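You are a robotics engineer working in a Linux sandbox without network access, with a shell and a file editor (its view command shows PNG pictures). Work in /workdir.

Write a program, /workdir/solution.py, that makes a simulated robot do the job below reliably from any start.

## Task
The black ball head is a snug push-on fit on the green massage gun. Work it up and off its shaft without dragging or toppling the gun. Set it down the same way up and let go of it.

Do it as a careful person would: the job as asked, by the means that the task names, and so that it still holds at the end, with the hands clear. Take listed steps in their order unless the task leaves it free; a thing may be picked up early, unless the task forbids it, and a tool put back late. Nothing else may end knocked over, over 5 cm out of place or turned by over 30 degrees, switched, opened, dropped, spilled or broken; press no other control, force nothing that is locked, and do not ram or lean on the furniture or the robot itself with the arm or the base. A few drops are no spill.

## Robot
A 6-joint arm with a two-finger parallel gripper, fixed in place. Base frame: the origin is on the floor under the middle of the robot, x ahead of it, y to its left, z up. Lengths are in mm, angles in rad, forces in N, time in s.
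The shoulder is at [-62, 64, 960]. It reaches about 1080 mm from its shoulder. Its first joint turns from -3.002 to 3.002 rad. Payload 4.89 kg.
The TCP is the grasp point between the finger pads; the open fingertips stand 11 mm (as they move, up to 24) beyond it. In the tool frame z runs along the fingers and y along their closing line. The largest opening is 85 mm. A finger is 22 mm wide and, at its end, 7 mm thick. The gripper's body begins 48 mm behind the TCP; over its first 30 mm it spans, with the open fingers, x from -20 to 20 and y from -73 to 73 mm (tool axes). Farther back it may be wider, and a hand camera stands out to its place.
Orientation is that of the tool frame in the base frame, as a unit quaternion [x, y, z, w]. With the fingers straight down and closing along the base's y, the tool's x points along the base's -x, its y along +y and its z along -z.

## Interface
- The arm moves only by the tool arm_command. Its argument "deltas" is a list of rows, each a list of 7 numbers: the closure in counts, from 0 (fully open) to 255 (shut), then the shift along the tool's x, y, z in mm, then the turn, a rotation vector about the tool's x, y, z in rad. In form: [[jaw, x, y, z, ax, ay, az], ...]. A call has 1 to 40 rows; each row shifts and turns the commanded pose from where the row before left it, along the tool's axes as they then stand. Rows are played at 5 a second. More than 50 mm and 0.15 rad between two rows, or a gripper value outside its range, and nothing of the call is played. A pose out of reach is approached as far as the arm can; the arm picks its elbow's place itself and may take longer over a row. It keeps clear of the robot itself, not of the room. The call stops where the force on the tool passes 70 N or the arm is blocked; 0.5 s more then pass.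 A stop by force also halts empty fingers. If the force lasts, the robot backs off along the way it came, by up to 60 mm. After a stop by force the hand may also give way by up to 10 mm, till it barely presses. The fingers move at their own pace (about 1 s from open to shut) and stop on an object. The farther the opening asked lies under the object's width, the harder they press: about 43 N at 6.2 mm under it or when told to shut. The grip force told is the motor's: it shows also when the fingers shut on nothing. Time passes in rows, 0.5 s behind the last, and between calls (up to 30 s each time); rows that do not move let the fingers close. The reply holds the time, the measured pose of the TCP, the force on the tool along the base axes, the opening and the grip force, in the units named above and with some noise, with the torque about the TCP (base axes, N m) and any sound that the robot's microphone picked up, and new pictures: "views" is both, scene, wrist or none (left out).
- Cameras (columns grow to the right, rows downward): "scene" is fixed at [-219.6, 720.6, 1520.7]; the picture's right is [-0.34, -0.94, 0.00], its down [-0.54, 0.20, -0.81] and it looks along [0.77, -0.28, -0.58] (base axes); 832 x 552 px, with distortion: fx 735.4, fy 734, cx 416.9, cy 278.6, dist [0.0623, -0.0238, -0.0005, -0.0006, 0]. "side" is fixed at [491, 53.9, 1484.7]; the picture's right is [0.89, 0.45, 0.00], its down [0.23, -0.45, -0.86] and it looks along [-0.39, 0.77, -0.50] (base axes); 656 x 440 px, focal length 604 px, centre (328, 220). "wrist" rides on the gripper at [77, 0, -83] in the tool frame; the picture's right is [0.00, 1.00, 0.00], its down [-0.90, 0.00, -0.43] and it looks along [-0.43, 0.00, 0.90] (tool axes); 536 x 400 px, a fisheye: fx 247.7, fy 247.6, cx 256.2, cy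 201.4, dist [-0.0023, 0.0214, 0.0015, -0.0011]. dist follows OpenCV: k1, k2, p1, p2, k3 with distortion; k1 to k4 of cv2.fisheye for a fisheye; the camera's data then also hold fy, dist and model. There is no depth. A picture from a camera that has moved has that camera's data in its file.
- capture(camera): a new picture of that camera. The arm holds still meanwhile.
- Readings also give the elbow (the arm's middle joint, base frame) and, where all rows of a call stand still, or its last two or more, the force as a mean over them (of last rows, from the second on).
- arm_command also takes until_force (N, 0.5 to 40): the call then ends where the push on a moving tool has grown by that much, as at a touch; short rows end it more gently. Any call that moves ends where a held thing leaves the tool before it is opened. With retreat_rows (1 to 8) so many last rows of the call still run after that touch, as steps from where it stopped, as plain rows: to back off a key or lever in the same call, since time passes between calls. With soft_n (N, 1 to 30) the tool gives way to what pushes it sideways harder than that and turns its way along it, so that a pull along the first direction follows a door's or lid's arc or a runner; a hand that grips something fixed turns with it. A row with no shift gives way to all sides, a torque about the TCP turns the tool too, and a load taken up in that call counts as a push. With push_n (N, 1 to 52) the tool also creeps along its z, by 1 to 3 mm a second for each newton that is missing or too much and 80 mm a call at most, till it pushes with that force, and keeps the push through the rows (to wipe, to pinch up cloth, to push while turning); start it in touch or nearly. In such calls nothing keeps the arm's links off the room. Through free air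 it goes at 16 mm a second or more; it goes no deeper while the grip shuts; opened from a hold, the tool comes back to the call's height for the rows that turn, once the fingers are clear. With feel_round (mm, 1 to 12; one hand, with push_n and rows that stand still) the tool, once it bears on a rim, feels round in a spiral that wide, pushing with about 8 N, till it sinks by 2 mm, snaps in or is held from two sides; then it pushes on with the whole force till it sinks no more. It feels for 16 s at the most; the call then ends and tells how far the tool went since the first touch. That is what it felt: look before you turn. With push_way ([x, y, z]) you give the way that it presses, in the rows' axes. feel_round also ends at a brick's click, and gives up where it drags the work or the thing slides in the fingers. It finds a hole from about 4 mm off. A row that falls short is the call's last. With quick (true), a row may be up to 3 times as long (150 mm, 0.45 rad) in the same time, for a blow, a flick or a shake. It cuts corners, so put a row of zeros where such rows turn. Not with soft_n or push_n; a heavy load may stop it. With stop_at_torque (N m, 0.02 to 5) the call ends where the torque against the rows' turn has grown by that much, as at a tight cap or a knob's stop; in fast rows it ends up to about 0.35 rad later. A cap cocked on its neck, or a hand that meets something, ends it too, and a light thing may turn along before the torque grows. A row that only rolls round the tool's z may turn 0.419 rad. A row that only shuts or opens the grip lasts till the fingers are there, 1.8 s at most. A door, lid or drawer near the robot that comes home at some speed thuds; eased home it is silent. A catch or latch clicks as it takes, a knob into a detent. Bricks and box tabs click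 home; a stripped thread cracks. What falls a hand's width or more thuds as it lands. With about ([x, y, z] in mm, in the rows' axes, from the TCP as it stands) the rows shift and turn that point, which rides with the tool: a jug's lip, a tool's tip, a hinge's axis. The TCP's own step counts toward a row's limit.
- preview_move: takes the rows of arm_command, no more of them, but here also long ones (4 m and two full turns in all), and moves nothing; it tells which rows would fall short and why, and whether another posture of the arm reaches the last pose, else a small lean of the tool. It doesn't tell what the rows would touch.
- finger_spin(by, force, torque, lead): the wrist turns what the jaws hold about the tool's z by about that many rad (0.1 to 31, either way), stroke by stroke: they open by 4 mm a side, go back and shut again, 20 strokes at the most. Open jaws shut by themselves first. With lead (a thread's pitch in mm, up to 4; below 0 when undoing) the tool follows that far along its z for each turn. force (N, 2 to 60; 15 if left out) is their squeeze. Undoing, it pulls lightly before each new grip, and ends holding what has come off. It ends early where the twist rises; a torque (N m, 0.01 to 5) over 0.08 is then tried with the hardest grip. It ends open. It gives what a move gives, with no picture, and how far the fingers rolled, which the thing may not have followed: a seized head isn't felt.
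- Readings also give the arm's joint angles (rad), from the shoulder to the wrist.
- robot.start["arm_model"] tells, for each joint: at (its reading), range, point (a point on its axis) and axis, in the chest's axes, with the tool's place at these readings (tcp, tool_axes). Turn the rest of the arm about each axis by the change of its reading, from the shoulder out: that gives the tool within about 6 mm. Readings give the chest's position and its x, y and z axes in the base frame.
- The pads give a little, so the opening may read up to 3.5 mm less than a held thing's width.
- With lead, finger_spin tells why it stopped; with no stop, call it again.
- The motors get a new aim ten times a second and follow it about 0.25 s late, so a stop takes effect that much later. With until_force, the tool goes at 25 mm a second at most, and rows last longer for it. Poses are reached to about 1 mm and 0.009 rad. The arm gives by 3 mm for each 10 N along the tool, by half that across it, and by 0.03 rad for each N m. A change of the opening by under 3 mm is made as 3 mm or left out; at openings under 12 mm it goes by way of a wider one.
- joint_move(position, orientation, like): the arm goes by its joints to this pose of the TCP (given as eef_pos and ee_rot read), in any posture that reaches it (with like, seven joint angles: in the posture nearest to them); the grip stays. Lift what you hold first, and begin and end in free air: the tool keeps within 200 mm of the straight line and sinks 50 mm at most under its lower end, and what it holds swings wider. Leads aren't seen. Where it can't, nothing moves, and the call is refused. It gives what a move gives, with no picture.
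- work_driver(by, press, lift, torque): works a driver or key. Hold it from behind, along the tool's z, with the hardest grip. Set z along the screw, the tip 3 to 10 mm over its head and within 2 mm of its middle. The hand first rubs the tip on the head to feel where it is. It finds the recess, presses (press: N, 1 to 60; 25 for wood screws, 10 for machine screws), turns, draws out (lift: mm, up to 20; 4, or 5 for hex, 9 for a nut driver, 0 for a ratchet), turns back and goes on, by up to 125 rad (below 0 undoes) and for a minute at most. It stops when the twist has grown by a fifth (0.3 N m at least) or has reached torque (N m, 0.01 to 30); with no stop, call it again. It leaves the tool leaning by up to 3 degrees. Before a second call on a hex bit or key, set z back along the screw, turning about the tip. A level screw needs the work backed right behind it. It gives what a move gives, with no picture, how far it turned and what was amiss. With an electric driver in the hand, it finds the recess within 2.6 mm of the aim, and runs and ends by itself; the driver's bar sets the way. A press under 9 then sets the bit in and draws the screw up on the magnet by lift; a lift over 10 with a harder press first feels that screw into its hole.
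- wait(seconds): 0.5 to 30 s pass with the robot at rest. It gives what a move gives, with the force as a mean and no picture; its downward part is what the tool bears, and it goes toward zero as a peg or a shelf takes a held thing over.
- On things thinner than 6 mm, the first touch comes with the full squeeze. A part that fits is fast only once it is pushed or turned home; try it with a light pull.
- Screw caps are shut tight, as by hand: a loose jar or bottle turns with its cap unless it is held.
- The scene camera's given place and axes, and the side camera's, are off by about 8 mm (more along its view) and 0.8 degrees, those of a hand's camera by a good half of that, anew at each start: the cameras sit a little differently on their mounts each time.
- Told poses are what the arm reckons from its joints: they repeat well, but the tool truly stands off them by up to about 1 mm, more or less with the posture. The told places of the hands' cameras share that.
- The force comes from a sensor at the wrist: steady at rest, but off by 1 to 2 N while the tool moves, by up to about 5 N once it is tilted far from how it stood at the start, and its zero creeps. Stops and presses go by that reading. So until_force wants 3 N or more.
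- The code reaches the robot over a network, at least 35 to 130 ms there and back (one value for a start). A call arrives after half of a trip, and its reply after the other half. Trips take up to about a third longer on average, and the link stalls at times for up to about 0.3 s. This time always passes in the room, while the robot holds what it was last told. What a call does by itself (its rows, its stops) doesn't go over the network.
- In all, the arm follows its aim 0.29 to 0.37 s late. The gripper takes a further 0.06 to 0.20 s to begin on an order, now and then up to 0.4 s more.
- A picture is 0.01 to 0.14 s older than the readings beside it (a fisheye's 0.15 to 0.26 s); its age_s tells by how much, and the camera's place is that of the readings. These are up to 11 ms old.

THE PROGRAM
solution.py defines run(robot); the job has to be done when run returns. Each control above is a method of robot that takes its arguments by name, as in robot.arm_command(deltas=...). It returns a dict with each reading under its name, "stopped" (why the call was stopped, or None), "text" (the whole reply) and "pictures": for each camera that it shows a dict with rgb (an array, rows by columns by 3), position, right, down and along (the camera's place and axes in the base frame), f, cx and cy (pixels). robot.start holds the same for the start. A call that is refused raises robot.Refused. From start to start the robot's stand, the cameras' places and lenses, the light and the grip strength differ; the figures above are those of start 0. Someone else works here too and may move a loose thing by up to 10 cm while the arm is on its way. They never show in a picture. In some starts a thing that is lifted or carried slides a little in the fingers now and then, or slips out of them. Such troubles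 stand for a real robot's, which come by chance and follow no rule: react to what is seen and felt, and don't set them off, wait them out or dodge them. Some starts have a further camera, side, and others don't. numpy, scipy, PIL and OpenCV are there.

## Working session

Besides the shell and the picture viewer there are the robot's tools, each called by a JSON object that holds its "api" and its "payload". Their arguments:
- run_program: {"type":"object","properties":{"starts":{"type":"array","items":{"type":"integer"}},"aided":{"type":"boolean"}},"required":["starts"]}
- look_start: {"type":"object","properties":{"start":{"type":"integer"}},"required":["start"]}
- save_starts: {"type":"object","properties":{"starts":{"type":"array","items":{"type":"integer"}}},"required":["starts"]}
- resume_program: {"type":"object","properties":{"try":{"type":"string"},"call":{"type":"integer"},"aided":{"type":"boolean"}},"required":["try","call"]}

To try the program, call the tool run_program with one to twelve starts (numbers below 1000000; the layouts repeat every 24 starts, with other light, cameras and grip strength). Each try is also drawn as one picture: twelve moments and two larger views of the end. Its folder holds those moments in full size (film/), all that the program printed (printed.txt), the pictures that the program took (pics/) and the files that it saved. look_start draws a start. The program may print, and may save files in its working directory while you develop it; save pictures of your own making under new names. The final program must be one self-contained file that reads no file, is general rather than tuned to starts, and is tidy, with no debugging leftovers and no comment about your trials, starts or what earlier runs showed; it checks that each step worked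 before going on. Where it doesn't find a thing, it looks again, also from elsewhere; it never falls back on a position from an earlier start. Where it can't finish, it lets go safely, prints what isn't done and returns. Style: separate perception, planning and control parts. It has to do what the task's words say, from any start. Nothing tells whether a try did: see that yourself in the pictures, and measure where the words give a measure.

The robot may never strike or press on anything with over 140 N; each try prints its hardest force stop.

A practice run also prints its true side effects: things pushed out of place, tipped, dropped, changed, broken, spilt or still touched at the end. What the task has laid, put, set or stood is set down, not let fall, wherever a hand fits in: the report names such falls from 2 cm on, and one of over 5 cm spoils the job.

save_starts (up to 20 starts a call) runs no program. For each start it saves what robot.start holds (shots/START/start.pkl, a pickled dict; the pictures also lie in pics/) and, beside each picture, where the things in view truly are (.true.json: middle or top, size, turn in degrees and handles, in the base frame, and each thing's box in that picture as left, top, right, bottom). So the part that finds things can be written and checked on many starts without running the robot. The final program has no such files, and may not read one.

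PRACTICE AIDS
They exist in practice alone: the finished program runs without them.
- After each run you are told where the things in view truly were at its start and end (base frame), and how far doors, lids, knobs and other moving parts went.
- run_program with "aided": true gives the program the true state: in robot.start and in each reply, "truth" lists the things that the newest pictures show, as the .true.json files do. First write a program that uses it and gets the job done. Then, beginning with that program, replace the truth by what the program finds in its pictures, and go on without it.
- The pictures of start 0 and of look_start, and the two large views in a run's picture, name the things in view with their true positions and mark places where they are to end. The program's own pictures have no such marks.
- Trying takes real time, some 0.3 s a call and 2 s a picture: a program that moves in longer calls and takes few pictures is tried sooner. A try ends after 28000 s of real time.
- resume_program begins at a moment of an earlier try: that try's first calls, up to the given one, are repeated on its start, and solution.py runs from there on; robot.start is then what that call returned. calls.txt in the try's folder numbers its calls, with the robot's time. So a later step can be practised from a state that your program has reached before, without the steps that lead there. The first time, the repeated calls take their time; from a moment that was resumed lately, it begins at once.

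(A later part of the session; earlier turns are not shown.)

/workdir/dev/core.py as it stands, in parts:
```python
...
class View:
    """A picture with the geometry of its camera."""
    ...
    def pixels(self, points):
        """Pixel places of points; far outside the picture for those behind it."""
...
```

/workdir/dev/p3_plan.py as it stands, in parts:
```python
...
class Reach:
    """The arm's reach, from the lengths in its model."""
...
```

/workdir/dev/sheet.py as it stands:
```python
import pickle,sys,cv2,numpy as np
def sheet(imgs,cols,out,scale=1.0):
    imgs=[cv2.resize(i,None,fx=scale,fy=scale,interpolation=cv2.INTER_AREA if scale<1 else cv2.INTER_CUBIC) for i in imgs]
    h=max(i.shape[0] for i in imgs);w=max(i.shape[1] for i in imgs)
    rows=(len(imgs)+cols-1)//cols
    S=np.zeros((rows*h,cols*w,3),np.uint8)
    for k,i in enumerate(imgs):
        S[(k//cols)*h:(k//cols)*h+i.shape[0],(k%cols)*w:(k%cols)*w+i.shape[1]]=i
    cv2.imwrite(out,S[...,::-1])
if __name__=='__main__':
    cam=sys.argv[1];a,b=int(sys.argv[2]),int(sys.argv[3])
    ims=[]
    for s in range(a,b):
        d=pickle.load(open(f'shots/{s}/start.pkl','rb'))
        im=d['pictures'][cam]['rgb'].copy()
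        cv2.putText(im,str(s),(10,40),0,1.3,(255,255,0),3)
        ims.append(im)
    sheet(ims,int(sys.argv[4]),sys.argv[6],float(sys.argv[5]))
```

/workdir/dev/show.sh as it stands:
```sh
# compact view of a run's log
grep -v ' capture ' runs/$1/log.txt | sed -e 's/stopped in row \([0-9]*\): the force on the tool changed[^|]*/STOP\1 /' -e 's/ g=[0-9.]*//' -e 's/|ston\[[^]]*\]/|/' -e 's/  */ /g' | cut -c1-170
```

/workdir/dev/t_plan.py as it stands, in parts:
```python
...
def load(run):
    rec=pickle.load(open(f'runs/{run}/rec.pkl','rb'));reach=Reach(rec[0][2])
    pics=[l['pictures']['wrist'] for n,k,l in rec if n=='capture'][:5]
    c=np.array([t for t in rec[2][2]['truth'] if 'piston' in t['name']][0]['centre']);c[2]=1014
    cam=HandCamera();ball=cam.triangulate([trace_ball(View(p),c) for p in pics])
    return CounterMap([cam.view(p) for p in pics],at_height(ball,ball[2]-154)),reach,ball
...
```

{"api": "run_program", "payload": {"starts": [28,29,30,31,32,33], "aided": true}}

```text
start 28: the program ran to its end; ended at 139 s after 74 calls; force stops 0; side effects: head ball tipped; head ball on the floor; head ball was dropped, not set down; picture: runs/014_start28/film.png
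truly, at the start (base frame, mm): massage gun piston middle [379.0, 705.0, 978.0], slid to -0.0 (shut 0.0, open 8.0); bullet massage head middle [159.0, 705.0, 884.0], turned -2.0 degrees; flat massage head middle [218.0, 682.0, 877.0], turned -2.0 degrees
truly, at the end (base frame, mm): massage gun piston middle [379.0, 705.0, 978.0], slid to -0.0 (shut 0.0, open 8.0); massage gun middle [368.0, 754.0, 915.0], turned -167.0 degrees; massage gun power switch middle [365.0, 769.0, 917.0], turned to -0.0 degrees (shut 0.0, open 36.0); flat massage head middle [218.0, 682.0, 877.0], turned -2.0 degrees; massage gun charger middle [600.0, 736.0, 868.0], turned -92.0 degrees; bullet massage head middle [159.0, 705.0, 884.0], turned -2.0 degrees; massage gun charger plug middle [723.0, 780.0, 975.0], turned -92.0 degrees; massage gun charger cord middle [704.0, 756.0, 887.0]; blackened candle bulb middle [630.0, 910.0, 978.0], turned -2.0 degrees; dead battery tub middle [164.0, 835.0, 887.0], turned -92.0 degrees; right candle middle [630.0, 910.0, 925.0], turned to -0.0 degrees (shut -6.0, open 6.0)
truly, parts that move: massage gun piston slides from 0 (shut) to 8 (open) mm: -0 at the start, -0 to 8 on the way, -0 at the end; massage gun power switch turns from 0 (shut) to 36 (open) degrees: -0 at the start, -0 to -0 on the way, -0 at the end; right candle turns from -6 (shut) to 6 (open) degrees: -0 at the start, -0 to -0 on the way, -0 at the end; golf ball washer crank turns from 0 (shut) to 360 (open) degrees: 0 at the start, 0 to 0 on the way, 0 at the end; window candle bridge power switch turns from 0 (shut) to 36 (open) degrees: -0 at the start, -0 to -0 on the way, -0 at the end; middle candle turns from -6 (shut) to 6 (open) degrees: -0 at the start, -0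 to -0 on the way, -0 at the end
Not done: taking the head off the gun and setting it down (the head is nowhere in sight).

start 29: the program ran to its end; ended at 282 s after 116 calls; force stops 0; side effects: head ball tipped; picture: runs/014_start29/film.png
truly, at the start (base frame, mm): massage gun piston middle [309.0, 728.0, 978.0], slid to -0.0 (shut 0.0, open 8.0); ball massage head middle [309.0, 728.0, 1009.0], turned 2.0 degrees; flat massage head middle [151.0, 692.0, 877.0], turned 2.0 degrees; bullet massage head middle [90.0, 710.0, 884.0], turned 2.0 degrees; massage gun middle [294.0, 776.0, 915.0], turned -163.0 degrees; massage gun power switch middle [290.0, 791.0, 917.0], turned to -0.0 degrees (shut 0.0, open 36.0); dead battery tub middle [85.0, 839.0, 887.0], turned -88.0 degrees
truly, at the end (base frame, mm): massage gun piston middle [302.0, 733.0, 978.0], slid to -0.0 (shut 0.0, open 8.0); massage gun power switch middle [288.0, 797.0, 917.0], turned to -0.0 degrees (shut 0.0, open 36.0); ball massage head middle [334.0, 878.0, 880.0], turned -166.0 degrees; massage gun middle [292.0, 782.0, 915.0], turned -168.0 degrees; blackened candle bulb middle [543.0, 952.0, 978.0], turned 2.0 degrees; spare candle bulb middle [388.0, 1021.0, 887.0], turned 2.0 degrees; golf ball washer crank middle [206.0, 1020.0, 897.0], turned to 0.0 degrees (shut 0.0, open 360.0); right candle middle [543.0, 952.0, 925.0], turned to -0.0 degrees (shut -6.0, open 6.0); spare candle bulb middle [387.0, 1061.0, 887.0], turned 2.0 degrees; spare bulb tray middle [388.0, 1041.0, 867.0], turned -88.0 degrees; window candle bridge power switch middle [509.0, 996.0, 902.0], turned to -0.0 degrees (shut 0.0, open 36.0); golf ball washer middle [188.0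, 1024.0, 903.0], turned -88.0 degrees; middle candle middle [540.0, 1037.0, 940.0], turned to -0.0 degrees (shut -6.0, open 6.0); massage gun charger middle [528.0, 776.0, 868.0], turned -88.0 degrees; dead battery tub middle [85.0, 839.0, 887.0], turned -88.0 degrees; window candle bridge middle [528.0, 1037.0, 875.0], turned -88.0 degrees
truly, parts that move: massage gun piston slides from 0 (shut) to 8 (open) mm: -0 at the start, -0 to 8 on the way, -0 at the end; massage gun power switch turns from 0 (shut) to 36 (open) degrees: -0 at the start, -0 to -0 on the way, -0 at the end; right candle turns from -6 (shut) to 6 (open) degrees: -0 at the start, -0 to -0 on the way, -0 at the end; golf ball washer crank turns from 0 (shut) to 360 (open) degrees: 0 at the start, 0 to 0 on the way, 0 at the end; window candle bridge power switch turns from 0 (shut) to 36 (open) degrees: -0 at the start, -0 to -0 on the way, -0 at the end; middle candle turns from -6 (shut) to 6 (open) degrees: -0 at the start, -0 to -0 on the way, -0 at the end; left candle turns from -6 (shut) to 6 (open) degrees: -0 at the start, -0 to -0 on the way, -0 at the end
Not done: standing the head up on the counter (the head lies where the fingers cannot take it).

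start 30: the program ran to its end; ended at 174 s after 73 calls; force stops 0; side effects: none; picture: runs/014_start30/film.png
truly, at the start (base frame, mm): massage gun piston middle [283.0, 700.0, 978.0], slid to -0.0 (shut 0.0, open 8.0)
truly, at the end (base frame, mm): massage gun piston middle [282.0, 699.0, 978.0], slid to -0.0 (shut 0.0, open 8.0); ball massage head middle [467.0, 757.0, 887.0], turned -58.0 degrees; blackened candle bulb middle [606.0, 674.0, 978.0], turned -46.0 degrees; candle bulb middle [667.0, 732.0, 1008.0], turned -46.0 degrees; massage gun power switch middle [315.0, 756.0, 917.0], turned to -0.0 degrees (shut 0.0, open 36.0); right candle middle [606.0, 674.0, 925.0], turned to -0.0 degrees (shut -6.0, open 6.0); spare candle bulb middle [555.0, 835.0, 887.0], turned -46.0 degrees; window candle bridge power switch middle [616.0, 728.0, 902.0], turned to -0.0 degrees (shut 0.0, open 36.0); middle candle middle [667.0, 732.0, 940.0], turned to -0.0 degrees (shut -6.0, open 6.0); massage gun middle [307.0, 743.0, 915.0], turned 149.0 degrees; spare candle bulb middle [584.0, 863.0, 887.0], turned -46.0 degrees; spare bulb tray middle [569.0, 849.0, 867.0], turned -136.0 degrees; window candle bridge middle [659.0, 741.0, 875.0], turned -136.0 degrees; golf ball washer crank middle [433.0, 971.0, 897.0], turned to 0.0 degrees (shut 0.0, open 360.0); massage gun charger middle [464.0, 569.0, 868.0], turned -136.0 degrees; candle bulb middle [729.0, 791.0, 978.0], turned -46.0 degrees
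truly, parts that move: massage gun piston slides from 0 (shut) to 8 (open) mm: -0 at the start, -0 to 8 on the way, -0 at the end; massage gun power switch turns from 0 (shut) to 36 (open) degrees: -0 at the start, -0 to -0 on the way, -0 at the end; right candle turns from -6 (shut) to 6 (open) degrees: -0 at the start, -0 to -0 on the way, -0 at the end; golf ball washer crank turns from 0 (shut) to 360 (open) degrees: 0 at the start, 0 to 0 on the way, 0 at the end; window candle bridge power switch turns from 0 (shut) to 36 (open) degrees: -0 at the start, -0 to -0 on the way, -0 at the end; middle candle turns from -6 (shut) to 6 (open) degrees: -0 at the start, -0 to -0 on the way, -0 at the end
Done: the head is off the gun and stands upright on the counter.

start 31: the program ran to its end; ended at 239 s after 95 calls; force stops 0; side effects: none; picture: runs/014_start31/film.png
truly, at the start (base frame, mm): massage gun piston middle [252.0, 751.0, 978.0], slid to -0.0 (shut 0.0, open 8.0); ball massage head middle [252.0, 751.0, 1009.0], turned -48.0 degrees; massage gun charger middle [428.0, 613.0, 868.0], turned -138.0 degrees; massage gun charger plug middle [546.0, 557.0, 975.0], turned -138.0 degrees; massage gun middle [279.0, 793.0, 915.0], turned 147.0 degrees; massage gun power switch middle [288.0, 806.0, 917.0], turned to -0.0 degrees (shut 0.0, open 36.0); massage gun charger cord middle [514.0, 553.0, 887.0]; blackened candle bulb middle [573.0, 713.0, 978.0], turned -48.0 degrees
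truly, at the end (base frame, mm): massage gun piston middle [251.0, 750.0, 978.0], slid to -0.0 (shut 0.0, open 8.0); blackened candle bulb middle [573.0, 713.0, 978.0], turned -48.0 degrees; candle bulb middle [637.0, 770.0, 1008.0], turned -48.0 degrees; ball massage head middle [473.0, 801.0, 887.0], turned -102.0 degrees; right candle middle [573.0, 713.0, 925.0], turned to -0.0 degrees (shut -6.0, open 6.0); window candle bridge power switch middle [586.0, 767.0, 902.0], turned to -0.0 degrees (shut 0.0, open 36.0); spare candle bulb middle [530.0, 878.0, 887.0], turned -49.0 degrees; middle candle middle [637.0, 770.0, 940.0], turned to -0.0 degrees (shut -6.0, open 6.0); spare candle bulb middle [560.0, 905.0, 887.0], turned -49.0 degrees; spare bulb tray middle [545.0, 892.0, 867.0], turned -139.0 degrees; massage gun power switch middle [287.0, 805.0, 917.0], turned to -0.0 degrees (shut 0.0, open 36.0); candle bulb middle [700.0, 827.0, 978.0], turned -48.0 degrees; window candle bridge middle [629.0, 779.0, 875.0], turned -138.0 degrees; massage gun middle [278.0, 792.0, 915.0], turned 147.0 degrees; left candle middle [700.0, 827.0, 925.0], turned to -0.0 degrees (shut -6.0, open 6.0); massage gun charger plug middle [546.0, 557.0, 975.0], turned -138.0 degrees
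truly, parts that move: massage gun piston slides from 0 (shut) to 8 (open) mm: -0 at the start, -0 to 8 on the way, -0 at the end; massage gun power switch turns from 0 (shut) to 36 (open) degrees: -0 at the start, -0 to -0 on the way, -0 at the end; golf ball washer crank turns from 0 (shut) to 360 (open) degrees: 0 at the start, 0 to 0 on the way, 0 at the end; right candle turns from -6 (shut) to 6 (open) degrees: -0 at the start, -0 to -0 on the way, -0 at the end; window candle bridge power switch turns from 0 (shut) to 36 (open) degrees: -0 at the start, -0 to -0 on the way, -0 at the end; middle candle turns from -6 (shut) to 6 (open) degrees: -0 at the start, -0 to -0 on the way, -0 at the end; left candle turns from -6 (shut) to 6 (open) degrees: -0 at the start, -0 to -0 on the way, -0 at the end
Done: the head is off the gun and stands upright on the counter.

start 32: the program ran to its end; ended at 109 s after 51 calls; force stops 0; side effects: head ball tipped; picture: runs/014_start32/film.png
truly, at the start (base frame, mm): massage gun piston middle [462.0, 631.0, 978.0], slid to -0.0 (shut 0.0, open 8.0); ball massage head middle [462.0, 631.0, 1009.0], turned -7.0 degrees; flat massage head middle [299.0, 620.0, 877.0], turned -7.0 degrees; massage gun middle [454.0, 681.0, 915.0], turned -172.0 degrees
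truly, at the end (base frame, mm): massage gun piston middle [462.0, 631.0, 978.0], slid to -0.0 (shut 0.0, open 8.0); massage gun power switch middle [452.0, 697.0, 917.0], turned to -0.0 degrees (shut 0.0, open 36.0); massage gun middle [455.0, 681.0, 915.0], turned -172.0 degrees; ball massage head middle [488.0, 737.0, 880.0], turned 9.0 degrees; blackened candle bulb middle [727.0, 817.0, 978.0], turned -7.0 degrees; spare candle bulb middle [584.0, 909.0, 887.0], turned -7.0 degrees; golf ball washer crank middle [404.0, 936.0, 897.0], turned to 0.0 degrees (shut 0.0, open 360.0); right candle middle [727.0, 817.0, 925.0], turned to -0.0 degrees (shut -6.0, open 6.0); flat massage head middle [299.0, 620.0, 877.0], turned -7.0 degrees; massage gun charger middle [685.0, 646.0, 868.0], turned -97.0 degrees; golf ball washer middle [387.0, 942.0, 903.0], turned -97.0 degrees; window candle bridge power switch middle [700.0, 866.0, 902.0], turned to -0.0 degrees (shut 0.0, open 36.0); spare bulb tray middle [586.0, 929.0, 867.0], turned -97.0 degrees; spare candle bulb middle [589.0, 949.0, 887.0], turned -7.0 degrees; candle bulb middle [736.0, 902.0, 1008.0], turned -7.0 degrees; dead battery tub middle [257.0, 776.0, 887.0], turned -97.0 degrees
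truly, parts that move: massage gun piston slides from 0 (shut) to 8 (open) mm: -0 at the start, -0 to 8 on the way, -0 at the end; massage gun power switch turns from 0 (shut) to 36 (open) degrees: -0 at the start, -0 to -0 on the way, -0 at the end; right candle turns from -6 (shut) to 6 (open) degrees: -0 at the start, -0 to -0 on the way, -0 at the end; golf ball washer crank turns from 0 (shut) to 360 (open) degrees: 0 at the start, 0 to 0 on the way, 0 at the end; window candle bridge power switch turns from 0 (shut) to 36 (open) degrees: -0 at the start, -0 to -0 on the way, -0 at the end; middle candle turns from -6 (shut) to 6 (open) degrees: -0 at the start, -0 to -0 on the way, -0 at the end
Not done: standing the head up on the counter (the head lies where the fingers cannot take it).

start 33: the program ran to its end; ended at 260 s after 99 calls; force stops 0; side effects: none; picture: runs/014_start33/film.png
truly, at the start (base frame, mm): massage gun piston middle [365.0, 689.0, 978.0], slid to -0.0 (shut 0.0, open 8.0); ball massage head middle [365.0, 689.0, 1009.0], turned -52.0 degrees; massage gun charger plug middle [645.0, 476.0, 975.0], turned -142.0 degrees; massage gun charger middle [532.0, 540.0, 868.0], turned -142.0 degrees
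truly, at the end (base frame, mm): massage gun piston middle [363.0, 704.0, 978.0], slid to -0.0 (shut 0.0, open 8.0); blackened candle bulb middle [683.0, 630.0, 978.0], turned -52.0 degrees; ball massage head middle [576.0, 721.0, 887.0], turned 7.0 degrees; candle bulb middle [750.0, 683.0, 1008.0], turned -52.0 degrees; right candle middle [683.0, 630.0, 925.0], turned to -0.0 degrees (shut -6.0, open 6.0); window candle bridge power switch middle [699.0, 683.0, 902.0], turned to -0.0 degrees (shut 0.0, open 36.0); spare candle bulb middle [649.0, 796.0, 887.0], turned -52.0 degrees; middle candle middle [750.0, 683.0, 940.0], turned to -0.0 degrees (shut -6.0, open 6.0); massage gun power switch middle [406.0, 754.0, 917.0], turned to -0.0 degrees (shut 0.0, open 36.0); spare candle bulb middle [680.0, 821.0, 887.0], turned -52.0 degrees; spare bulb tray middle [665.0, 809.0, 867.0], turned -141.0 degrees; massage gun middle [396.0, 742.0, 915.0], turned 140.0 degrees; candle bulb middle [817.0, 735.0, 978.0], turned -52.0 degrees; window candle bridge middle [743.0, 692.0, 875.0], turned -142.0 degrees; massage gun charger plug middle [645.0, 476.0, 975.0], turned -142.0 degrees; massage gun charger middle [532.0, 540.0, 868.0], turned -142.0 degrees
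truly, parts that move: massage gun piston slides from 0 (shut) to 8 (open) mm: -0 at the start, -0 to 8 on the way, -0 at the end; massage gun power switch turns from 0 (shut) to 36 (open) degrees: -0 at the start, -0 to -0 on the way, -0 at the end; right candle turns from -6 (shut) to 6 (open) degrees: -0 at the start, -0 to -0 on the way, -0 at the end; golf ball washer crank turns from 0 (shut) to 360 (open) degrees: 0 at the start, 0 to 0 on the way, 0 at the end; window candle bridge power switch turns from 0 (shut) to 36 (open) degrees: -0 at the start, -0 to -0 on the way, -0 at the end; middle candle turns from -6 (shut) to 6 (open) degrees: -0 at the start, -0 to -0 on the way, -0 at the end; left candle turns from -6 (shut) to 6 (open) degrees: -0 at the start, -0 to -0 on the way, -0 at the end
Done: the head is off the gun and stands upright on the counter.
```

```bash
cd /workdir && sh dev/show.sh 014_start33 | grep -v find_head | sed -n '8,50p' | cut -c1-150; echo; sh dev/show.sh 014_start29 | sed -n '/work_off/,$p' | grep -v -e find_head -e 'choose_spot None' | cut -c1-150
```

```text
 12 arm5 t=24.0 p=[364.5,688.1,1065.1] F=[0.42,-0.56,-0.09] w=85.2 |n-0.0 |head[365,689,1009]y-52t0 | gun[395,729,915]y143t0 
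## ball_is_at True 0.85 0.90 0.34
 14 arm17 t=28.3 p=[363.6,688.3,1019.3] F=[1.03,-0.78,0.05] w=85.2 |n-0.0 |head[365,689,1009]y-52t0 | gun[395,729,915]y143t0 
## ball_is_at True 0.71 1.63 0.48
 16 arm5 t=30.3 p=[364.6,688.1,1020.6] F=[0.34,-0.75,-0.25] w=85.2 |n-0.0 |head[365,689,1009]y-52t0 | gun[395,729,915]y143t0 
 17 arm8 t=33.5 p=[364.3,688.2,1021.0] F=[-0.12,-0.77,-0.11] w=43.6 |n-0.0 |head[365,689,1009]y-52t0 | gun[395,729,915]y143t0 
 18 arm8 t=35.9 p=[364.1,688.0,1026.7] F=[-0.47,-0.85,-1.11] w=43.6 |n6.0 |head[365,689,1015]y-52t0 | gun[395,729,915]y143t0 
 19 arm5 t=37.6 p=[364.3,688.0,1027.8] F=[-0.12,-1.01,-1.18] w=43.6 |n7.2 |head[365,689,1017]y-52t0 | gun[395,729,915]y143t0 
 20 arm5 t=39.4 p=[364.4,688.2,1028.9] F=[0.01,-0.75,-1.67] w=43.6 |n8.0 |head[365,689,1017]y-52t0 | gun[395,729,915]y143t0 
 21 arm5 t=41.1 p=[364.5,688.3,1028.9] F=[0.12,-0.66,-2.96] w=43.6 |n8.0 |head[365,689,1017]y-52t0 | gun[395,729,915]y143t0 
 22 arm20 t=45.9 p=[365.1,688.0,1030.2] F=[0.84,-0.71,-1.21] w=43.6 |n7.8 |head[365,689,1019]y-52t0 | gun[395,729,915]y143t0 
## rock 
 23 arm5 t=47.7 p=[365.4,688.0,1030.4] F=[0.61,-1.16,-2.57] w=43.6 |n8.0 |head[366,689,1019]y-52t0 | gun[395,729,915]y143t1 
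 24 arm20 t=52.5 p=[364.7,688.0,1031.2] F=[0.55,-1.1,-0.65] w=43.6 |n7.8 |head[365,688,1020]y-52t0 | gun[395,729,915]y144t0 
## rock 
 25 arm5 t=54.2 p=[365.0,688.1,1031.4] F=[0.32,-1.64,-1.96] w=43.6 |n8.0 |head[365,688,1020]y-52t0 | gun[395,729,915]y144t0 
 26 arm5 t=56.0 p=[365.2,688.4,1031.5] F=[0.35,-1.35,-5.11] w=43.6 |n8.0 |head[366,689,1020]y-52t0 | gun[395,729,915]y144t1 
 27 arm20 t=60.8 p=[364.9,687.7,1032.8] F=[1.57,-1.07,-0.77] w=43.6 |n7.9 |head[366,688,1021]y-52t0 | gun[394,727,914]y144t1 
## rock 
 28 arm5 t=62.6 p=[364.3,687.7,1033.2] F=[0.89,-0.85,-4.66] w=43.6 |n8.0 |head[365,688,1022]y-52t0 | gun[393,728,914]y144t2 
 29 arm20 t=67.4 p=[364.6,688.0,1034.4] F=[-0.3,-0.77,-0.12] w=43.6 |n-0.0 |head[365,689,1023]y-52t0 | gun[390,728,915]y144t0 
## rock 
 30 arm5 t=69.2 p=[364.9,688.0,1035.4] F=[0.08,-0.69,-0.11] w=43.6 |n-0.0 |head[365,689,1024]y-52t0 | gun[390,728,915]y144t0 
 31 arm5 t=71.0 p=[364.7,688.1,1037.3] F=[0.32,-0.54,-0.46] w=43.6 |n-0.0 |head[365,689,1026]y-52t0 | gun[390,728,915]y144t0 
 32 arm5 t=72.7 p=[364.8,688.1,1038.4] F=[0.18,-0.59,0.04] w=43.6 |n-0.0 |head[365,689,1027]y-52t0 | gun[390,728,915]y144t0 
 33 arm5 t=74.5 p=[364.8,688.2,1039.3] F=[0.18,-1.12,-0.5] w=43.6 |n-0.0 |head[365,689,1028]y-52t0 | gun[390,728,915]y144t0 
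 34 arm17 t=78.7 p=[364.4,687.3,1061.5] F=[0.11,-0.49,-0.15] w=43.6 |n-0.0 |head[365,688,1050]y-52t0 | gun[390,728,915]y144t0 
## work_off True
## choose_spot [548.6 721.1 862.4] [ 22. 20. -96.] [-70. -65. -30.] 180.00 20.75
 35 arm10 t=81.6 p=[547.9,721.0,1061.5] F=[0.62,-0.63,-0.18] w=43.6 |n-0.0 |head[549,721,1050]y-75t1 | gun[390,728,915]y144t0 
 36 arm8 t=84.0 p=[548.5,721.2,922.5] F=[0.43,-0.61,-0.22] w=43.6 |n-0.0 |head[549,722,911]y-75t1 | gun[390,728,915]y144t0 
 37 arm3 t=85.4 p=[548.6,721.2,922.6] F=[-0.03,-0.3,-0.42] w=43.6 |n-0.0 |head[548,720,915]y-72t1 | gun[390,728,915]y144t0 
## DROP 0.65 60
 38 arm5 t=87.4 p=[548.6,721.2,922.6] F=[-0.03,-0.28,-0.19] w=51.6 |n-0.0 |head[602,747,881]y25t73 | gun[390,728,915]y144t0 
 39 arm14 t=91.0 p=[548.1,721.0,1061.7] F=[0.34,-0.78,-0.02] w=51.6 |n-0.0 |head[609,746,880]y49t72 | gun[390,728,915]y144t0 
 40 arm5 t=93.5 p=[548.1,721.0,1061.7] F=[0.4,-0.93,0.11] w=0.0 |n-0.0 |head[609,746,880]y49t72 | gun[390,728,915]y144t0 
 41 arm8 t=97.1 p=[548.1,721.0,1061.7] F=[0.4,-0.92,0.12] w=84.8 |n-0.0 |head[609,746,880]y49t72 | gun[390,728,915]y144t0 
 42 arm3 t=98.5 p=[548.1,721.0,1061.7] F=[0.41,-0.92,0.12] w=84.8 |n-0.0 |head[609,746,880]y49t72 | gun[390,728,915]y144t0 
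 43 arm4 t=100.0 p=[548.3,721.0,1061.5] F=[-0.06,-0.99,0.1] w=84.8 |n-0.0 |head[609,746,880]y49t72 | gun[390,728,915]y144t0 
 45 arm14 t=103.9 p=[610.3,752.7,1101.2] F=[0.37,-0.94,0.03] w=84.8 |n-0.0 |head[609,746,880]y49t72 
 47 arm24 t=109.8 p=[608.6,749.9,1101.8] F=[0.42,-0.77,-0.02] w=84.8 |n-0.0 |head[609,746,880]y49t72 
 49 arm13 t=113.4 p=[608.6,750.9,1076.4] F=[0.39,-0.37,0.67] w=84.8 |n-0.0 |head[609,746,880]y49t72 
## least_squares [608.7 750.7 885.4 0.2 -0. 0. ] 0.40 0.09

## work_off True
## choose_spot [381.1 680. 862.2] [-26. 14. -96.] [ 84. -46. -30.] 48.00 19.70
 35 arm13 t=81.2 p=[380.5,679.4,1062.3] F=[-0.73,0.17,-0.4] w=43.2 |n-0.0 |head[382,679,1059]y83t2 | gun[295,776,915]y-163t0 
 36 arm6 t=83.2 p=[380.6,679.3,972.5] F=[-0.3,0.19,-0.36] w=43.2 |n-0.0 |head[383,678,973]y83t2 | gun[295,776,915]y-163t0 
 37 arm4 t=84.8 p=[381.4,679.1,972.9] F=[-0.84,-0.1,-0.33] w=43.2 |n-0.0 |head[384,678,973]y85t11 | gun[295,776,915]y-163t0 
## DROP 0.95 110
 38 arm5 t=86.8 p=[381.3,679.1,972.9] F=[-0.66,0.07,-0.37] w=52.1 |n-0.0 |head[341,683,880]y147t73 | gun[295,776,915]y-163t0 
 39 arm10 t=89.6 p=[381.5,678.9,1061.9] F=[-0.51,0.15,-0.65] w=52.1 |n-0.0 |head[341,683,880]y147t73 | gun[295,776,915]y-163t0 
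 40 arm5 t=91.9 p=[381.5,678.9,1061.8] F=[-0.27,0.27,-0.93] w=0.0 |n-0.0 |head[341,683,880]y147t73 | gun[295,776,915]y-163t0 
 41 arm8 t=95.5 p=[381.5,678.9,1061.8] F=[-0.25,0.24,-0.93] w=85.3 |n-0.0 |head[341,683,880]y147t73 | gun[295,776,915]y-163t0 
 42 arm3 t=96.8 p=[381.5,678.9,1061.8] F=[-0.25,0.21,-0.96] w=85.3 |n-0.0 |head[341,683,880]y147t73 | gun[295,776,915]y-163t0 
 43 arm15 t=100.6 p=[381.6,679.6,1061.9] F=[0.04,-0.51,0.29] w=85.3 |n-0.0 |head[341,683,880]y147t73 | gun[295,776,915]y-163t0 
 45 arm13 t=104.3 p=[337.2,680.3,1101.0] F=[0.32,-0.54,-0.04] w=85.3 |n-0.0 | gun[295,776,915]y-163t0 |head[341,683,880]y147t73 
 47 arm24 t=110.1 p=[339.5,678.6,1101.2] F=[-0.1,-0.4,0.19] w=85.3 |n-0.0 | gun[295,776,915]y-163t0 |head[341,683,880]y147t73 
 49 arm13 t=113.8 p=[340.1,680.4,1075.9] F=[0.19,-0.48,1.1] w=85.3 |n-0.0 | gun[295,776,915]y-163t0 |head[341,683,880]y147t73 
## least_squares [337.5 680.4 883.1 0.5 -0. 0.1] 1.27 -0.10
## lying_stem 123.00
## choose_spot [429.1 904. 862.2] [ 61. 38. -70.] [59. 37. 72.] 186.08 14.74
## plan_pick [-29. 38. -88.] [ 45. -76. -48.] [ 36. -62. -70.] [ 35. -60. 72.]
 51 arm10 t=117.2 p=[339.7,676.3,1076.3] F=[-0.62,-0.04,0.44] w=85.3 |n-0.0 | gun[295,776,915]y-163t0 |head[341,683,880]y147t73 
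 52 arm31 t=124.2 p=[340.7,677.1,937.0] F=[-0.74,-0.19,0.7] w=85.3 |n-0.0 |head[341,683,880]y147t73 | gun[295,776,915]y-163t0 
## ball_is_at True 0.79 1.77 0.71
 54 arm18 t=128.7 p=[340.9,676.6,891.3] F=[-0.36,-0.08,0.94] w=85.3 |n-0.0 |head[341,683,880]y147t73 | gun[295,776,915]y-163t0 
## ball_is_at True 0.61 1.24 0.47
 56 arm5 t=130.6 p=[339.9,676.7,891.4] F=[-0.38,-0.21,0.87] w=85.3 |n-0.0 |head[341,683,880]y147t73 | gun[295,776,915]y-163t0 
 57 arm8 t=133.8 p=[340.0,676.5,891.8] F=[-0.59,-0.37,2.74] w=55.6 |n-0.0 |head[335,680,881]y147t74 | gun[295,776,915]y-163t0 
 58 arm8 t=136.8 p=[339.8,676.6,890.7] F=[-0.41,-0.3,0.78] w=85.3 |n-0.0 |head[336,680,880]y148t72 | gun[295,776,915]y-163t0 
 59 arm17 t=140.9 p=[339.5,677.0,1061.5] F=[-0.74,-0.2,0.13] w=85.3 |n-0.0 | gun[295,776,915]y-163t0 |head[336,680,880]y148t72 
 60 arm11 t=143.9 p=[339.5,677.1,1061.0] F=[-0.27,-0.59,0.26] w=85.3 |n-0.0 | gun[295,776,915]y-163t0 |head[336,680,880]y148t72 
 62 arm13 t=147.5 p=[331.5,678.0,1101.8] F=[-0.22,-0.49,-0.08] w=85.3 |n-0.0 | gun[295,776,915]y-163t0 |head[336,680,880]y148t72 
 64 arm24 t=153.4 p=[332.7,677.3,1101.6] F=[-0.21,-0.37,0.11] w=85.3 |n-0.0 | gun[295,776,915]y-163t0 |head[336,680,880]y148t72 
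 66 arm14 t=157.2 p=[331.3,676.7,1076.5] F=[0.3,-0.68,1.32] w=85.3 |n-0.0 | gun[295,776,915]y-163t0 |head[336,680,880]y148t72 
## least_squares [331.9 677.2 882.8 -0.2 0.1 -0. ] 0.41 0.05
## lying_stem 114.00
## choose_spot [429.1 896. 862.2] [ 67. 26. -70.] [65. 26. 72.] 193.20 13.98
## plan_pick [-24. 42. -88.] [ 31. -82. -48.] [ 25. -67. -70.] [ 24. -65. 72.]
 68 arm9 t=160.4 p=[334.6,673.1,1076.4] F=[-0.72,-0.27,0.61] w=85.3 |n-0.0 | gun[295,776,915]y-163t0 |head[336,680,880]y148t72 
 69 arm31 t=167.4 p=[334.1,673.8,935.4] F=[-0.56,-0.29,0.77] w=85.3 |n-0.0 |head[336,680,880]y148t72 | gun[295,776,915]y-163t0 
## ball_is_at True 0.81 1.38 0.54
 71 arm17 t=171.7 p=[334.3,673.7,891.1] F=[-0.62,-0.17,0.78] w=85.3 |n-0.0 |head[336,680,880]y148t72 | gun[295,776,915]y-163t0 
## ball_is_at True 0.62 1.41 1.01
 73 arm5 t=173.7 p=[334.2,673.7,891.1] F=[-0.48,-0.25,0.75] w=85.3 |n-0.0 |head[336,680,880]y148t72 | gun[295,776,915]y-163t0 
 74 arm8 t=177.0 p=[333.8,673.4,891.4] F=[-0.28,-0.29,2.5] w=55.9 |n-0.0 |head[329,678,881]y151t73 | gun[295,776,915]y-163t0 
 75 arm8 t=180.0 p=[333.8,673.5,890.5] F=[-0.48,-0.34,1.28] w=85.3 |n-0.0 |head[329,678,880]y151t72 | gun[295,776,915]y-163t0 
 76 arm17 t=184.2 p=[334.5,672.6,1061.3] F=[-0.67,-0.45,0.59] w=85.3 |n-0.0 | gun[295,776,915]y-163t0 |head[329,678,880]y151t72 
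 77 arm10 t=186.9 p=[334.4,672.4,1061.8] F=[-0.28,-0.7,0.28] w=85.3 |n-0.0 | gun[295,776,915]y-163t0 |head[329,678,880]y151t72 
 79 arm13 t=190.6 p=[325.3,675.8,1101.2] F=[-0.35,-0.4,-0.08] w=85.3 |n-0.0 | gun[295,776,915]y-163t0 |head[329,678,880]y151t72 
 81 arm24 t=196.4 p=[327.3,673.8,1101.2] F=[-0.32,-0.39,0.17] w=85.3 |n-0.0 | gun[295,776,915]y-163t0 |head[329,678,880]y151t72 
 83 arm13 t=200.0 p=[325.0,674.2,1076.0] F=[0.09,-0.71,1.06] w=85.3 |n-0.0 | gun[295,776,915]y-163t0 |head[329,678,880]y151t72 
## least_squares [325.7 674.4 882.9 -0. -0.1 0. ] 0.51 0.04
## lying_stem 99.00
## choose_spot [429.1 896. 862.2] [ 66. 28. -70.] [64. 27. 72.] 193.20 14.16
## plan_pick [ -6. 48. -88.] [ 15. -86. -48.] [ 12. -71. -70.] [ 12. -69. 72.]
 85 arm7 t=202.8 p=[326.6,671.0,1075.6] F=[-0.52,-0.24,1.18] w=85.3 |n-0.0 | gun[295,776,915]y-163t0 |head[329,678,880]y151t72 
 86 arm30 t=209.6 p=[326.4,670.6,935.6] F=[-0.66,-0.43,1.34] w=85.3 |n-0.0 |head[329,678,880]y151t72 | gun[295,776,915]y-163t0 
## ball_is_at True 0.68 0.46 0.38
 88 arm17 t=213.9 p=[325.9,669.3,890.2] F=[-0.54,-0.85,1.27] w=85.3 |n-0.0 |head[329,678,880]y151t72 | gun[295,776,915]y-163t0 
## ball_is_at True 0.62 0.88 0.74
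 90 arm5 t=215.9 p=[326.1,670.6,891.3] F=[-0.64,-0.82,1.07] w=85.3 |n-0.0 |head[329,678,880]y151t72 | gun[295,776,915]y-163t0 
 91 arm8 t=219.2 p=[327.2,669.9,894.5] F=[0.73,-1.25,5.45] w=43.5 |n-0.0 |head[328,681,880]y161t72 | gun[292,782,915]y-167t0 
 92 arm17 t=223.4 p=[326.5,669.7,1060.3] F=[-0.61,-0.27,0.51] w=43.5 |n-0.0 |head[328,681,1046]y161t72 | gun[292,782,915]y-168t0 
## choose_spot [429.1 896. 862.2] [ 66. 28. -70.] [64. 27. 72.] 193.20 14.16
 93 arm12 t=226.6 p=[429.3,895.3,1060.1] F=[-0.14,-0.65,1.54] w=43.5 |n-0.0 |head[436,905,1047]y130t72 | gun[292,782,915]y-168t0 
## spot_is_bare True
 95 arm22 t=228.7 p=[428.6,893.9,1059.8] F=[-0.1,-0.3,1.2] w=43.5 |n-0.0 |head[435,903,1046]y164t72 | gun[292,782,915]y-168t0 
 96 arm4 t=230.3 p=[428.7,893.9,1059.9] F=[-0.1,-0.53,1.28] w=43.5 |n-0.0 |head[435,903,1046]y164t72 | gun[292,782,915]y-168t0 
 97 arm3 t=231.6 p=[428.6,893.7,1061.0] F=[-0.05,-0.51,1.4] w=43.5 |n-0.0 |head[435,903,1047]y164t72 | gun[292,782,915]y-168t0 
## choose_spot [389.1 928. 862.2] [ -2. 72. -70.] [-2. 70. 72.] 164.00 20.13
 98 arm8 t=234.0 p=[389.5,928.4,1061.8] F=[0.09,-0.6,1.56] w=43.5 |n-0.0 |head[396,939,1049]y132t74 | gun[292,782,915]y-168t0 
## spot_is_bare True
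100 arm24 t=239.8 p=[389.3,927.9,1061.7] F=[-0.14,-0.86,1.61] w=43.5 |n-0.0 |head[386,938,1048]y17t34 | gun[292,782,915]y-168t0 
101 arm30 t=246.5 p=[389.0,928.8,924.7] F=[-0.14,-0.57,1.63] w=43.5 |n-0.0 |head[386,939,910]y17t34 | gun[292,782,915]y-168t0 
102 arm40 t=252.3 p=[389.3,929.0,904.0] F=[-0.1,-0.2,2.7] w=43.5 STOP26 |n-0.0 |head[386,939,890]y17t34 | gun[292,782,915]y-168t0 
103 arm26 t=253.9 p=[388.7,928.6,904.0] F=[0.1,-0.2,2.8] w=43.5 STOP5 |n-0.0 |head[386,939,890]y17t34 | gun[292,782,915]y-168t0 
## touch_down True 5.81
104 arm8 t=256.8 p=[388.6,928.6,903.9] F=[-0.29,-0.33,2.07] w=85.3 |n-0.0 |head[334,878,880]y-166t72 | gun[292,782,915]y-168t0 
105 arm16 t=260.8 p=[388.8,929.2,1060.7] F=[-0.39,-0.66,1.33] w=85.3 |n-0.0 |head[334,878,880]y-166t72 | gun[292,782,915]y-168t0 
106 arm25 t=266.6 p=[388.9,929.2,1061.1] F=[-0.08,-0.85,1.78] w=85.3 |n-0.0 |head[334,878,880]y-166t72 | gun[292,782,915]y-168t0 
110 arm13 t=270.8 p=[325.6,864.9,1101.7] F=[-0.02,-0.46,0.96] w=85.3 |n-0.0 |head[334,878,880]y-166t72 | gun[292,782,915]y-168t0 
112 arm24 t=276.6 p=[334.3,873.3,1101.0] F=[-0.19,-0.5,1.13] w=85.3 |n-0.0 |head[334,878,880]y-166t72 | gun[292,782,915]y-168t0 
114 arm13 t=280.3 p=[334.1,874.1,1076.1] F=[-0.36,-0.36,1.42] w=85.3 |n-0.0 |head[334,878,880]y-166t72 | gun[292,782,915]y-168t0 
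## least_squares [334.2 873.6 883.2 -0. -0. -0. ] 0.43 0.08
## lying_stem 99.00
116 arm3 t=282.2 p=[334.1,874.1,1076.1] F=[-0.33,-0.35,1.49] w=85.3 |n-0.0 |head[334,878,880]y-166t72 | gun[292,782,915]y-168t0 
```

```bash
cd /workdir && sh dev/show.sh 014_start33 | sed -n '/lying_stem/,$p' | grep -v -e find_head -e 'choose_spot None' | cut -c1-150 | head -48; cat > dev/t_rock.py <<'E'
import pickle,glob,sys,numpy as np
def T(l,n):
    t=[t for t in l.get('truth') or [] if t['name']==n];return t[0] if t else None
for r in sorted(sum((glob.glob(a) for a in sys.argv[1:]),[])):
    rec=[x for x in pickle.load(open(r+'/rec.pkl','rb')) if x[0]=='arm_command']
    F=lambda l:(l.get('mean force') or l['ft_force'])[2]
    i0=next((i for i,x in enumerate(rec) if x[2]['gripper_width']<60),None)
    if i0 is None: continue
    z=F(rec[i0-1][2]);out=[];last=i0
    for i in range(i0,len(rec)):
        d=np.array(rec[i][1]['deltas'])
        if rec[i][2]['gripper_width']>60 or abs(rec[i][2]['eef_pos'][2]-rec[i0][2]['eef_pos'][2])>30: break
        last=i
        if len(d)>=12 and np.abs(d[:,4:]).max()>0.01:
            out.append(f"{z-F(rec[i-1][2]):.1f}>{z-F(rec[i][2]):.1f}")
    g0,g1=T(rec[i0-1][2],'massage gun piston'),T(rec[last][2],'massage gun piston')
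    print(r[5:],' '.join(out),'moved',g0 and g1 and np.round(np.linalg.norm(np.subtract(g0['centre'],g1['centre'])[:2]),1), f"free {z-F(rec[last][2]):.1f}", f"{rec[last][2]['clock']-rec[i0][2]['clock']:.0f}s")
E
python3 dev/t_rock.py 'runs/00[89]*' 'runs/01*'
```

```text
## lying_stem 45.00
## choose_spot [580.6 729.1 862.4] [ 71. 9. -70.] [69. 9. 72.] 148.00 18.14
## plan_pick [ 38. 30. -87.] [-58. -66. -48.] [-46. -55. -70.] [-45. -53. 72.]
 51 arm4 t=115.7 p=[605.0,747.9,1076.9] F=[0.75,-0.87,0.54] w=84.8 |n-0.0 |head[609,746,880]y49t72 
 52 arm30 t=122.5 p=[605.9,748.2,938.7] F=[0.49,-0.32,0.64] w=84.8 |n-0.0 |head[609,746,880]y49t72 
## ball_is_at True 0.81 1.05 0.90
 54 arm18 t=127.0 p=[604.9,748.7,892.9] F=[0.22,-0.64,0.36] w=84.8 |n-0.0 |head[609,746,880]y49t72 
## ball_is_at True 0.79 1.04 1.04
 56 arm5 t=129.0 p=[604.9,748.7,893.0] F=[0.08,-0.66,0.32] w=84.8 |n-0.0 |head[609,746,880]y49t72 
 57 arm8 t=132.4 p=[604.7,748.1,893.8] F=[0.17,-0.5,0.69] w=43.6 |n-0.0 |head[609,747,880]y49t72 
 58 arm17 t=136.6 p=[603.6,748.4,1060.5] F=[0.54,-0.79,-0.37] w=43.6 |n-0.0 |head[607,746,1048]y47t71 | gun[390,728,915]y144t0 
## choose_spot [580.6 729.1 862.4] [ 71. 9. -70.] [69. 9. 72.] 148.00 18.14
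 59 arm4 t=138.3 p=[578.9,729.2,1061.0] F=[-0.21,-0.87,-0.23] w=43.6 |n-0.0 |head[581,726,1048]y73t78 | gun[390,728,915]y144t0 
## spot_is_bare True
 61 arm21 t=143.5 p=[578.9,728.9,1061.2] F=[0.26,-0.65,-0.51] w=43.6 |n-0.0 |head[590,733,1057]y2t130 | gun[390,728,915]y144t0 
 62 arm30 t=150.2 p=[579.4,729.0,924.0] F=[-0.2,0.08,-0.35] w=43.6 |n-0.0 |head[591,733,919]y2t130 | gun[390,728,915]y144t0 
 63 arm40 t=159.1 p=[580.4,728.8,890.2] F=[-0.3,-1.1,0.2] w=43.6 |n-0.0 |head[591,733,886]y2t130 | gun[395,740,915]y141t0 
 64 arm6 t=160.2 p=[580.5,728.9,889.5] F=[0.5,-0.9,1.2] w=43.6 STOP2 |n-0.0 |head[592,733,885]y2t130 | gun[396,742,915]y141t0 
 65 arm12 t=162.6 p=[580.2,728.6,889.5] F=[0.5,0.4,2.7] w=43.6 STOP9 |n-0.0 |head[591,733,885]y2t130 | gun[396,742,915]y140t0 
## touch_down True -8.85
 66 arm8 t=165.9 p=[580.2,728.4,889.0] F=[0.01,-0.72,0.03] w=85.2 |n-0.0 |head[612,749,881]y-73t75 | gun[396,742,915]y140t0 
 67 arm17 t=170.1 p=[580.8,728.0,1061.9] F=[0.23,-0.78,-0.26] w=85.2 |n-0.0 |head[612,749,881]y-73t75 | gun[396,742,915]y140t0 
 68 arm21 t=175.0 p=[580.9,727.8,1062.3] F=[0.37,-0.04,0.07] w=85.2 |n-0.0 |head[612,749,881]y-73t75 | gun[396,742,915]y140t0 
 70 arm13 t=178.8 p=[608.6,746.4,1100.9] F=[0.21,-0.46,0.17] w=85.2 |n-0.0 |head[612,749,881]y-73t75 
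 72 arm24 t=184.7 p=[609.4,745.8,1100.6] F=[0.47,-0.63,0.0] w=85.2 |n-0.0 |head[612,749,881]y-73t75 
 74 arm13 t=188.4 p=[609.0,745.2,1075.7] F=[0.34,-0.48,-0.09] w=85.2 |n-0.0 |head[612,749,881]y-73t75 
## least_squares [608.5 745.2 885.2 -0. -0. -0. ] 0.25 0.11
## lying_stem 51.00
## choose_spot [572.6 721.1 862.4] [ 64. 5. -76.] [ 73. -33. 59.] 156.00 18.75
## plan_pick [ 52. 31. -79.] [-60. -52. -61.] [-22. -61. -76.] [-61. -53. 59.]
 76 arm5 t=190.8 p=[603.0,742.0,1076.4] F=[0.6,-0.74,0.69] w=85.2 |n-0.0 |head[612,749,881]y-73t75 | gun[396,742,915]y140t0 
 77 arm30 t=197.6 p=[604.4,742.4,936.2] F=[-0.03,-0.62,0.1] w=85.2 |n-0.0 |head[612,749,881]y-73t75 
## ball_is_at True 0.96 1.61 1.61
 79 arm17 t=201.9 p=[604.3,742.0,892.0] F=[0.83,-0.85,0.31] w=85.2 |n-0.0 |head[612,749,881]y-73t75 | gun[396,742,915]y140t0 
## ball_is_at True 0.96 1.37 1.06
 81 arm5 t=203.9 p=[603.3,743.4,892.0] F=[1.01,-0.73,0.58] w=85.2 |n-0.0 |head[612,749,881]y-73t75 | gun[396,742,915]y140t0 
 82 arm8 t=207.1 p=[603.3,743.3,892.8] F=[0.54,-0.65,0.37] w=43.6 |n-0.0 |head[612,750,881]y-73t75 | gun[396,742,915]y140t0 
 83 arm17 t=211.3 p=[602.9,742.1,1062.0] F=[0.24,-0.52,-0.13] w=43.6 |n-0.0 |head[610,747,1052]y-79t71 | gun[396,742,915]y140t0 
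## choose_spot [572.6 721.1 862.4] [ 64. 5. -76.] [ 73. -33. 59.] 156.00 18.75
 84 arm6 t=213.9 p=[572.0,719.1,1062.2] F=[-0.01,-0.26,0.07] w=43.6 |n-0.0 |head[573,722,1052]y-94t49 | gun[396,742,915]y140t0 
## spot_is_bare True
 86 arm18 t=218.5 p=[572.1,719.6,1062.2] F=[-0.06,-0.37,0.46] w=43.6 |n-0.0 |head[578,719,1054]y6t8 | gun[396,742,915]y140t0 
 87 arm30 t=225.2 p=[573.5,720.8,924.2] F=[0.34,-1.29,0.37] w=43.6 |n-0.0 |head[577,720,919]y6t9 | gun[396,742,915]y140t0 
 88 arm40 t=233.1 p=[572.5,722.0,894.2] F=[-0.3,-0.8,0.9] w=43.6 STOP36 |n-0.0 |head[575,721,889]y6t9 | gun[396,742,915]y140t0 
 89 arm16 t=234.8 p=[572.6,721.8,894.2] F=[-0.1,-0.8,0.8] w=43.6 STOP5 |n-0.0 |head[576,721,889]y6t9 | gun[396,742,915]y140t0 
## touch_down True -4.15
 90 arm8 t=237.8 p=[572.8,722.4,894.1] F=[-0.13,-0.98,0.19] w=84.8 |n-0.0 |head[576,721,887]y7t0 | gun[396,742,915]y140t0 
 91 arm16 t=241.8 p=[572.7,723.0,1061.7] F=[0.13,-0.82,0.04] w=84.8 |n-0.0 |head[576,721,887]y7t0 | gun[396,742,915]y140t0 
008_start10 2.7>0.9 2.4>0.0 moved 0.0 free 0.2 40s
008_start11 2.9>1.4 3.4>0.6 moved 0.0 free 0.9 49s
008_start12 2.9>1.1 3.2>1.5 3.1>0.5 moved 2.2 free 0.6 50s
008_start5 3.2>1.0 2.2>1.3 2.8>0.5 moved 0.0 free 0.9 49s
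008_start6 2.5>1.3 3.1>0.8 2.9>0.3 moved 1.0 free 0.8 53s
008_start7 2.5>1.0 2.0>0.6 moved 1.0 free 0.5 44s
008_start8 2.3>0.7 2.6>1.9 2.1>0.8 2.6>1.5 2.8>0.5 moved 0.0 free 0.6 59s
008_start9 2.4>1.3 2.4>1.1 3.0>0.8 moved 2.2 free 0.9 51s
009_start13 3.0>2.3 3.1>2.0 3.1>1.1 2.7>1.2 2.7>0.9 moved 2.0 free 1.1 60s
009_start14 1.1>0.9 0.8>0.8 0.8>-0.9 0.4>0.3 0.3>-0.1 0.2>0.4 0.2>0.1 0.4>0.6 0.6>0.3 0.5>0.2 0.3>-0.1 0.2>0.4 0.3>0.2 0.3>0.0 0.2>0.0 0.2>0.2 0.4>0.1 0.2>0.3 0.2>0.1 0.2>0.2 moved 1.4 free 0.2 152s
009_start16 2.1>0.9 3.0>0.3 moved 0.0 free 0.4 45s
009_start17 2.1>0.9 2.8>0.1 moved 1.0 free 0.5 38s
009_start18 2.9>1.2 2.6>0.8 moved 0.0 free 1.5 46s
009_start19 3.4>1.2 3.2>1.0 3.1>0.6 moved 0.0 free 1.6 54s
009_start20 2.5>0.4 5.3>2.3 2.6>1.0 2.6>0.6 moved 2.8 free 1.1 60s
009_start21 1.7>0.5 0.7>0.7 0.7>-0.0 0.8>0.1 0.6>0.2 0.6>0.5 0.9>0.4 0.8>0.3 0.7>0.8 0.9>0.4 0.6>1.0 1.0>-0.0 0.8>1.2 1.3>0.7 0.8>1.5 1.1>0.8 moved 1.0 free 0.8 133s
009_start22 2.0>1.4 2.6>3.1 3.4>2.1 2.6>1.9 2.3>1.1 2.3>0.6 moved 1.0 free 0.8 68s
009_start23 2.7>0.9 2.3>1.0 2.9>0.3 moved 2.8 free 0.9 48s
010_start14 2.5>1.2 3.4>0.8 moved 3.2 free 1.0 31s
010_start21 3.6>1.1 3.0>0.0 moved 1.0 free 1.1 30s
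010_start22 2.5>0.9 4.8>0.4 2.2>0.1 moved 3.2 free -0.1 36s
011_start24 3.1>0.9 2.6>1.3 3.2>0.8 moved 1.0 free 0.5 38s
011_start25 2.4>1.1 3.1>0.8 moved 1.4 free 0.7 30s
011_start26 2.5>1.1 2.8>0.9 3.0>0.5 moved 1.4 free 0.6 35s
011_start27 3.0>1.0 2.4>1.0 2.5>0.6 4.9>0.5 moved 5.8 free 0.6 43s
012_start27 2.7>1.3 3.0>1.5 2.4>1.1 3.0>0.7 moved 2.8 free 0.9 43s
012_start28 2.8>1.8 3.3>0.7 2.5>1.5 3.1>0.5 moved 1.0 free 0.9 39s
012_start29 3.2>1.6 3.0>1.2 2.3>0.4 moved 1.0 free 0.8 34s
013_start24 3.4>0.9 2.8>1.2 2.3>1.0 moved 1.0 free 1.4 38s
013_start25 3.6>1.2 3.1>0.7 moved 1.0 free 0.6 30s
013_start26 3.1>1.2 2.7>1.2 2.5>0.6 moved 0.0 free 0.7 35s
013_start27 2.4>0.8 2.5>1.0 2.3>1.9 4.5>0.4 moved 3.6 free 0.3 43s
014_start28 2.2>1.9 2.2>1.4 3.4>2.1 3.0>2.0 3.0>1.6 2.8>1.0 moved 0.0 free 1.8 55s
014_start29 3.1>0.9 2.4>1.1 2.6>1.1 2.3>0.2 moved 0.0 free 0.4 41s
014_start30 3.0>1.2 4.5>1.4 2.3>0.8 moved 1.4 free 0.7 36s
014_start31 4.7>0.4 2.7>-0.2 moved 1.4 free -0.2 28s
014_start32 3.5>0.9 2.3>1.4 3.3>0.9 moved 0.0 free 0.9 37s
014_start33 2.7>1.0 2.3>0.4 4.9>0.5 4.4>-0.1 moved 5.4 free 0.2 41s
```

```bash
cd /workdir && ls runs/014_start33/film; cat > dev/t_stem.py <<'E'
import sys
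sys.argv=['x'];sys.path.insert(0,'dev')
from t_plan import *
from sheet import sheet
rec=pickle.load(open('runs/014_start29/rec.pkl','rb'))
ball=np.array([337.5,680.4,883.1]);ims=[]
for i in (46,48,50):
    v=View(rec[i][2]['pictures']['wrist']);im=(np.clip(v.rgb/255,0,1)**0.7*255).astype(np.uint8).copy()
    u=v.pixels(ball).astype(int);h=np.radians(123);w=v.pixels(ball+40*np.array([np.cos(h),np.sin(h),-.27])).astype(int)
    cv2.line(im,tuple(u),tuple(w),(255,0,0),1)
    ims.append(np.pad(im,((70,70),(70,70),(0,0)))[u[1]:u[1]+140,u[0]:u[0]+140])
sheet(ims,3,'dev/a.png',3)
rec=pickle.load(open('runs/014_start33/rec.pkl','rb'));s=rec[0][2];m=s['arm_model'];l=rec[63][2]
P=np.array(m['point'],float);Ax=np.array(m['axis'],float);dq=np.array(l['joint angles'])-np.array(m['at'])
for j in range(7):
    R=Rotation.from_rotvec(Ax[j]*dq[j])
    for k in range(j+1,7): P[k]=P[j]+R.apply(P[k]-P[j]);Ax[k]=R.apply(Ax[k])
print(np.array(s['chest position'])+P@np.array(s['chest axes']),Ax*100,l['eef_pos'])
r=Reach(s);print(vars(r))
E
python3 dev/t_stem.py
```

```text
00_0s.png
01_22s.png
02_39s.png
03_52s.png
04_73s.png
05_91s.png
06_110s.png
07_129s.png
08_159s.png
09_185s.png
10_225s.png
11_260s.png
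[[  60.1   -0.   959.9]
 [ -51.5   81.2  959.9]
 [ -51.5   81.2  959.9]
 [ 263.   290.6 1194.6]
 [ 462.9  565.3  999.1]
 [ 360.3  640.   999.1]
 [ 479.6  715.3  988.5]] [[  0.    0.  100. ]
 [-80.9  58.8   0. ]
 [  0.    0.    0. ]
 [-80.9  58.8   0. ]
 [ 80.9 -58.8  -0. ]
 [-47.7 -65.5 -58.6]
 [ 71.6   9.8 -69.2]] [580.4, 728.8, 890.2]
{'wrist_link': np.float64(100.01688205182776), 'base': array([ 60.1,  -0. , 959.9]), 'stretch': np.float64(817.0250412530878), 'hand_length': np.float64(242.03190452382174), 'side_offset': np.float64(133.99346800509787), 'most_roll': 2.7543300000000004}
```

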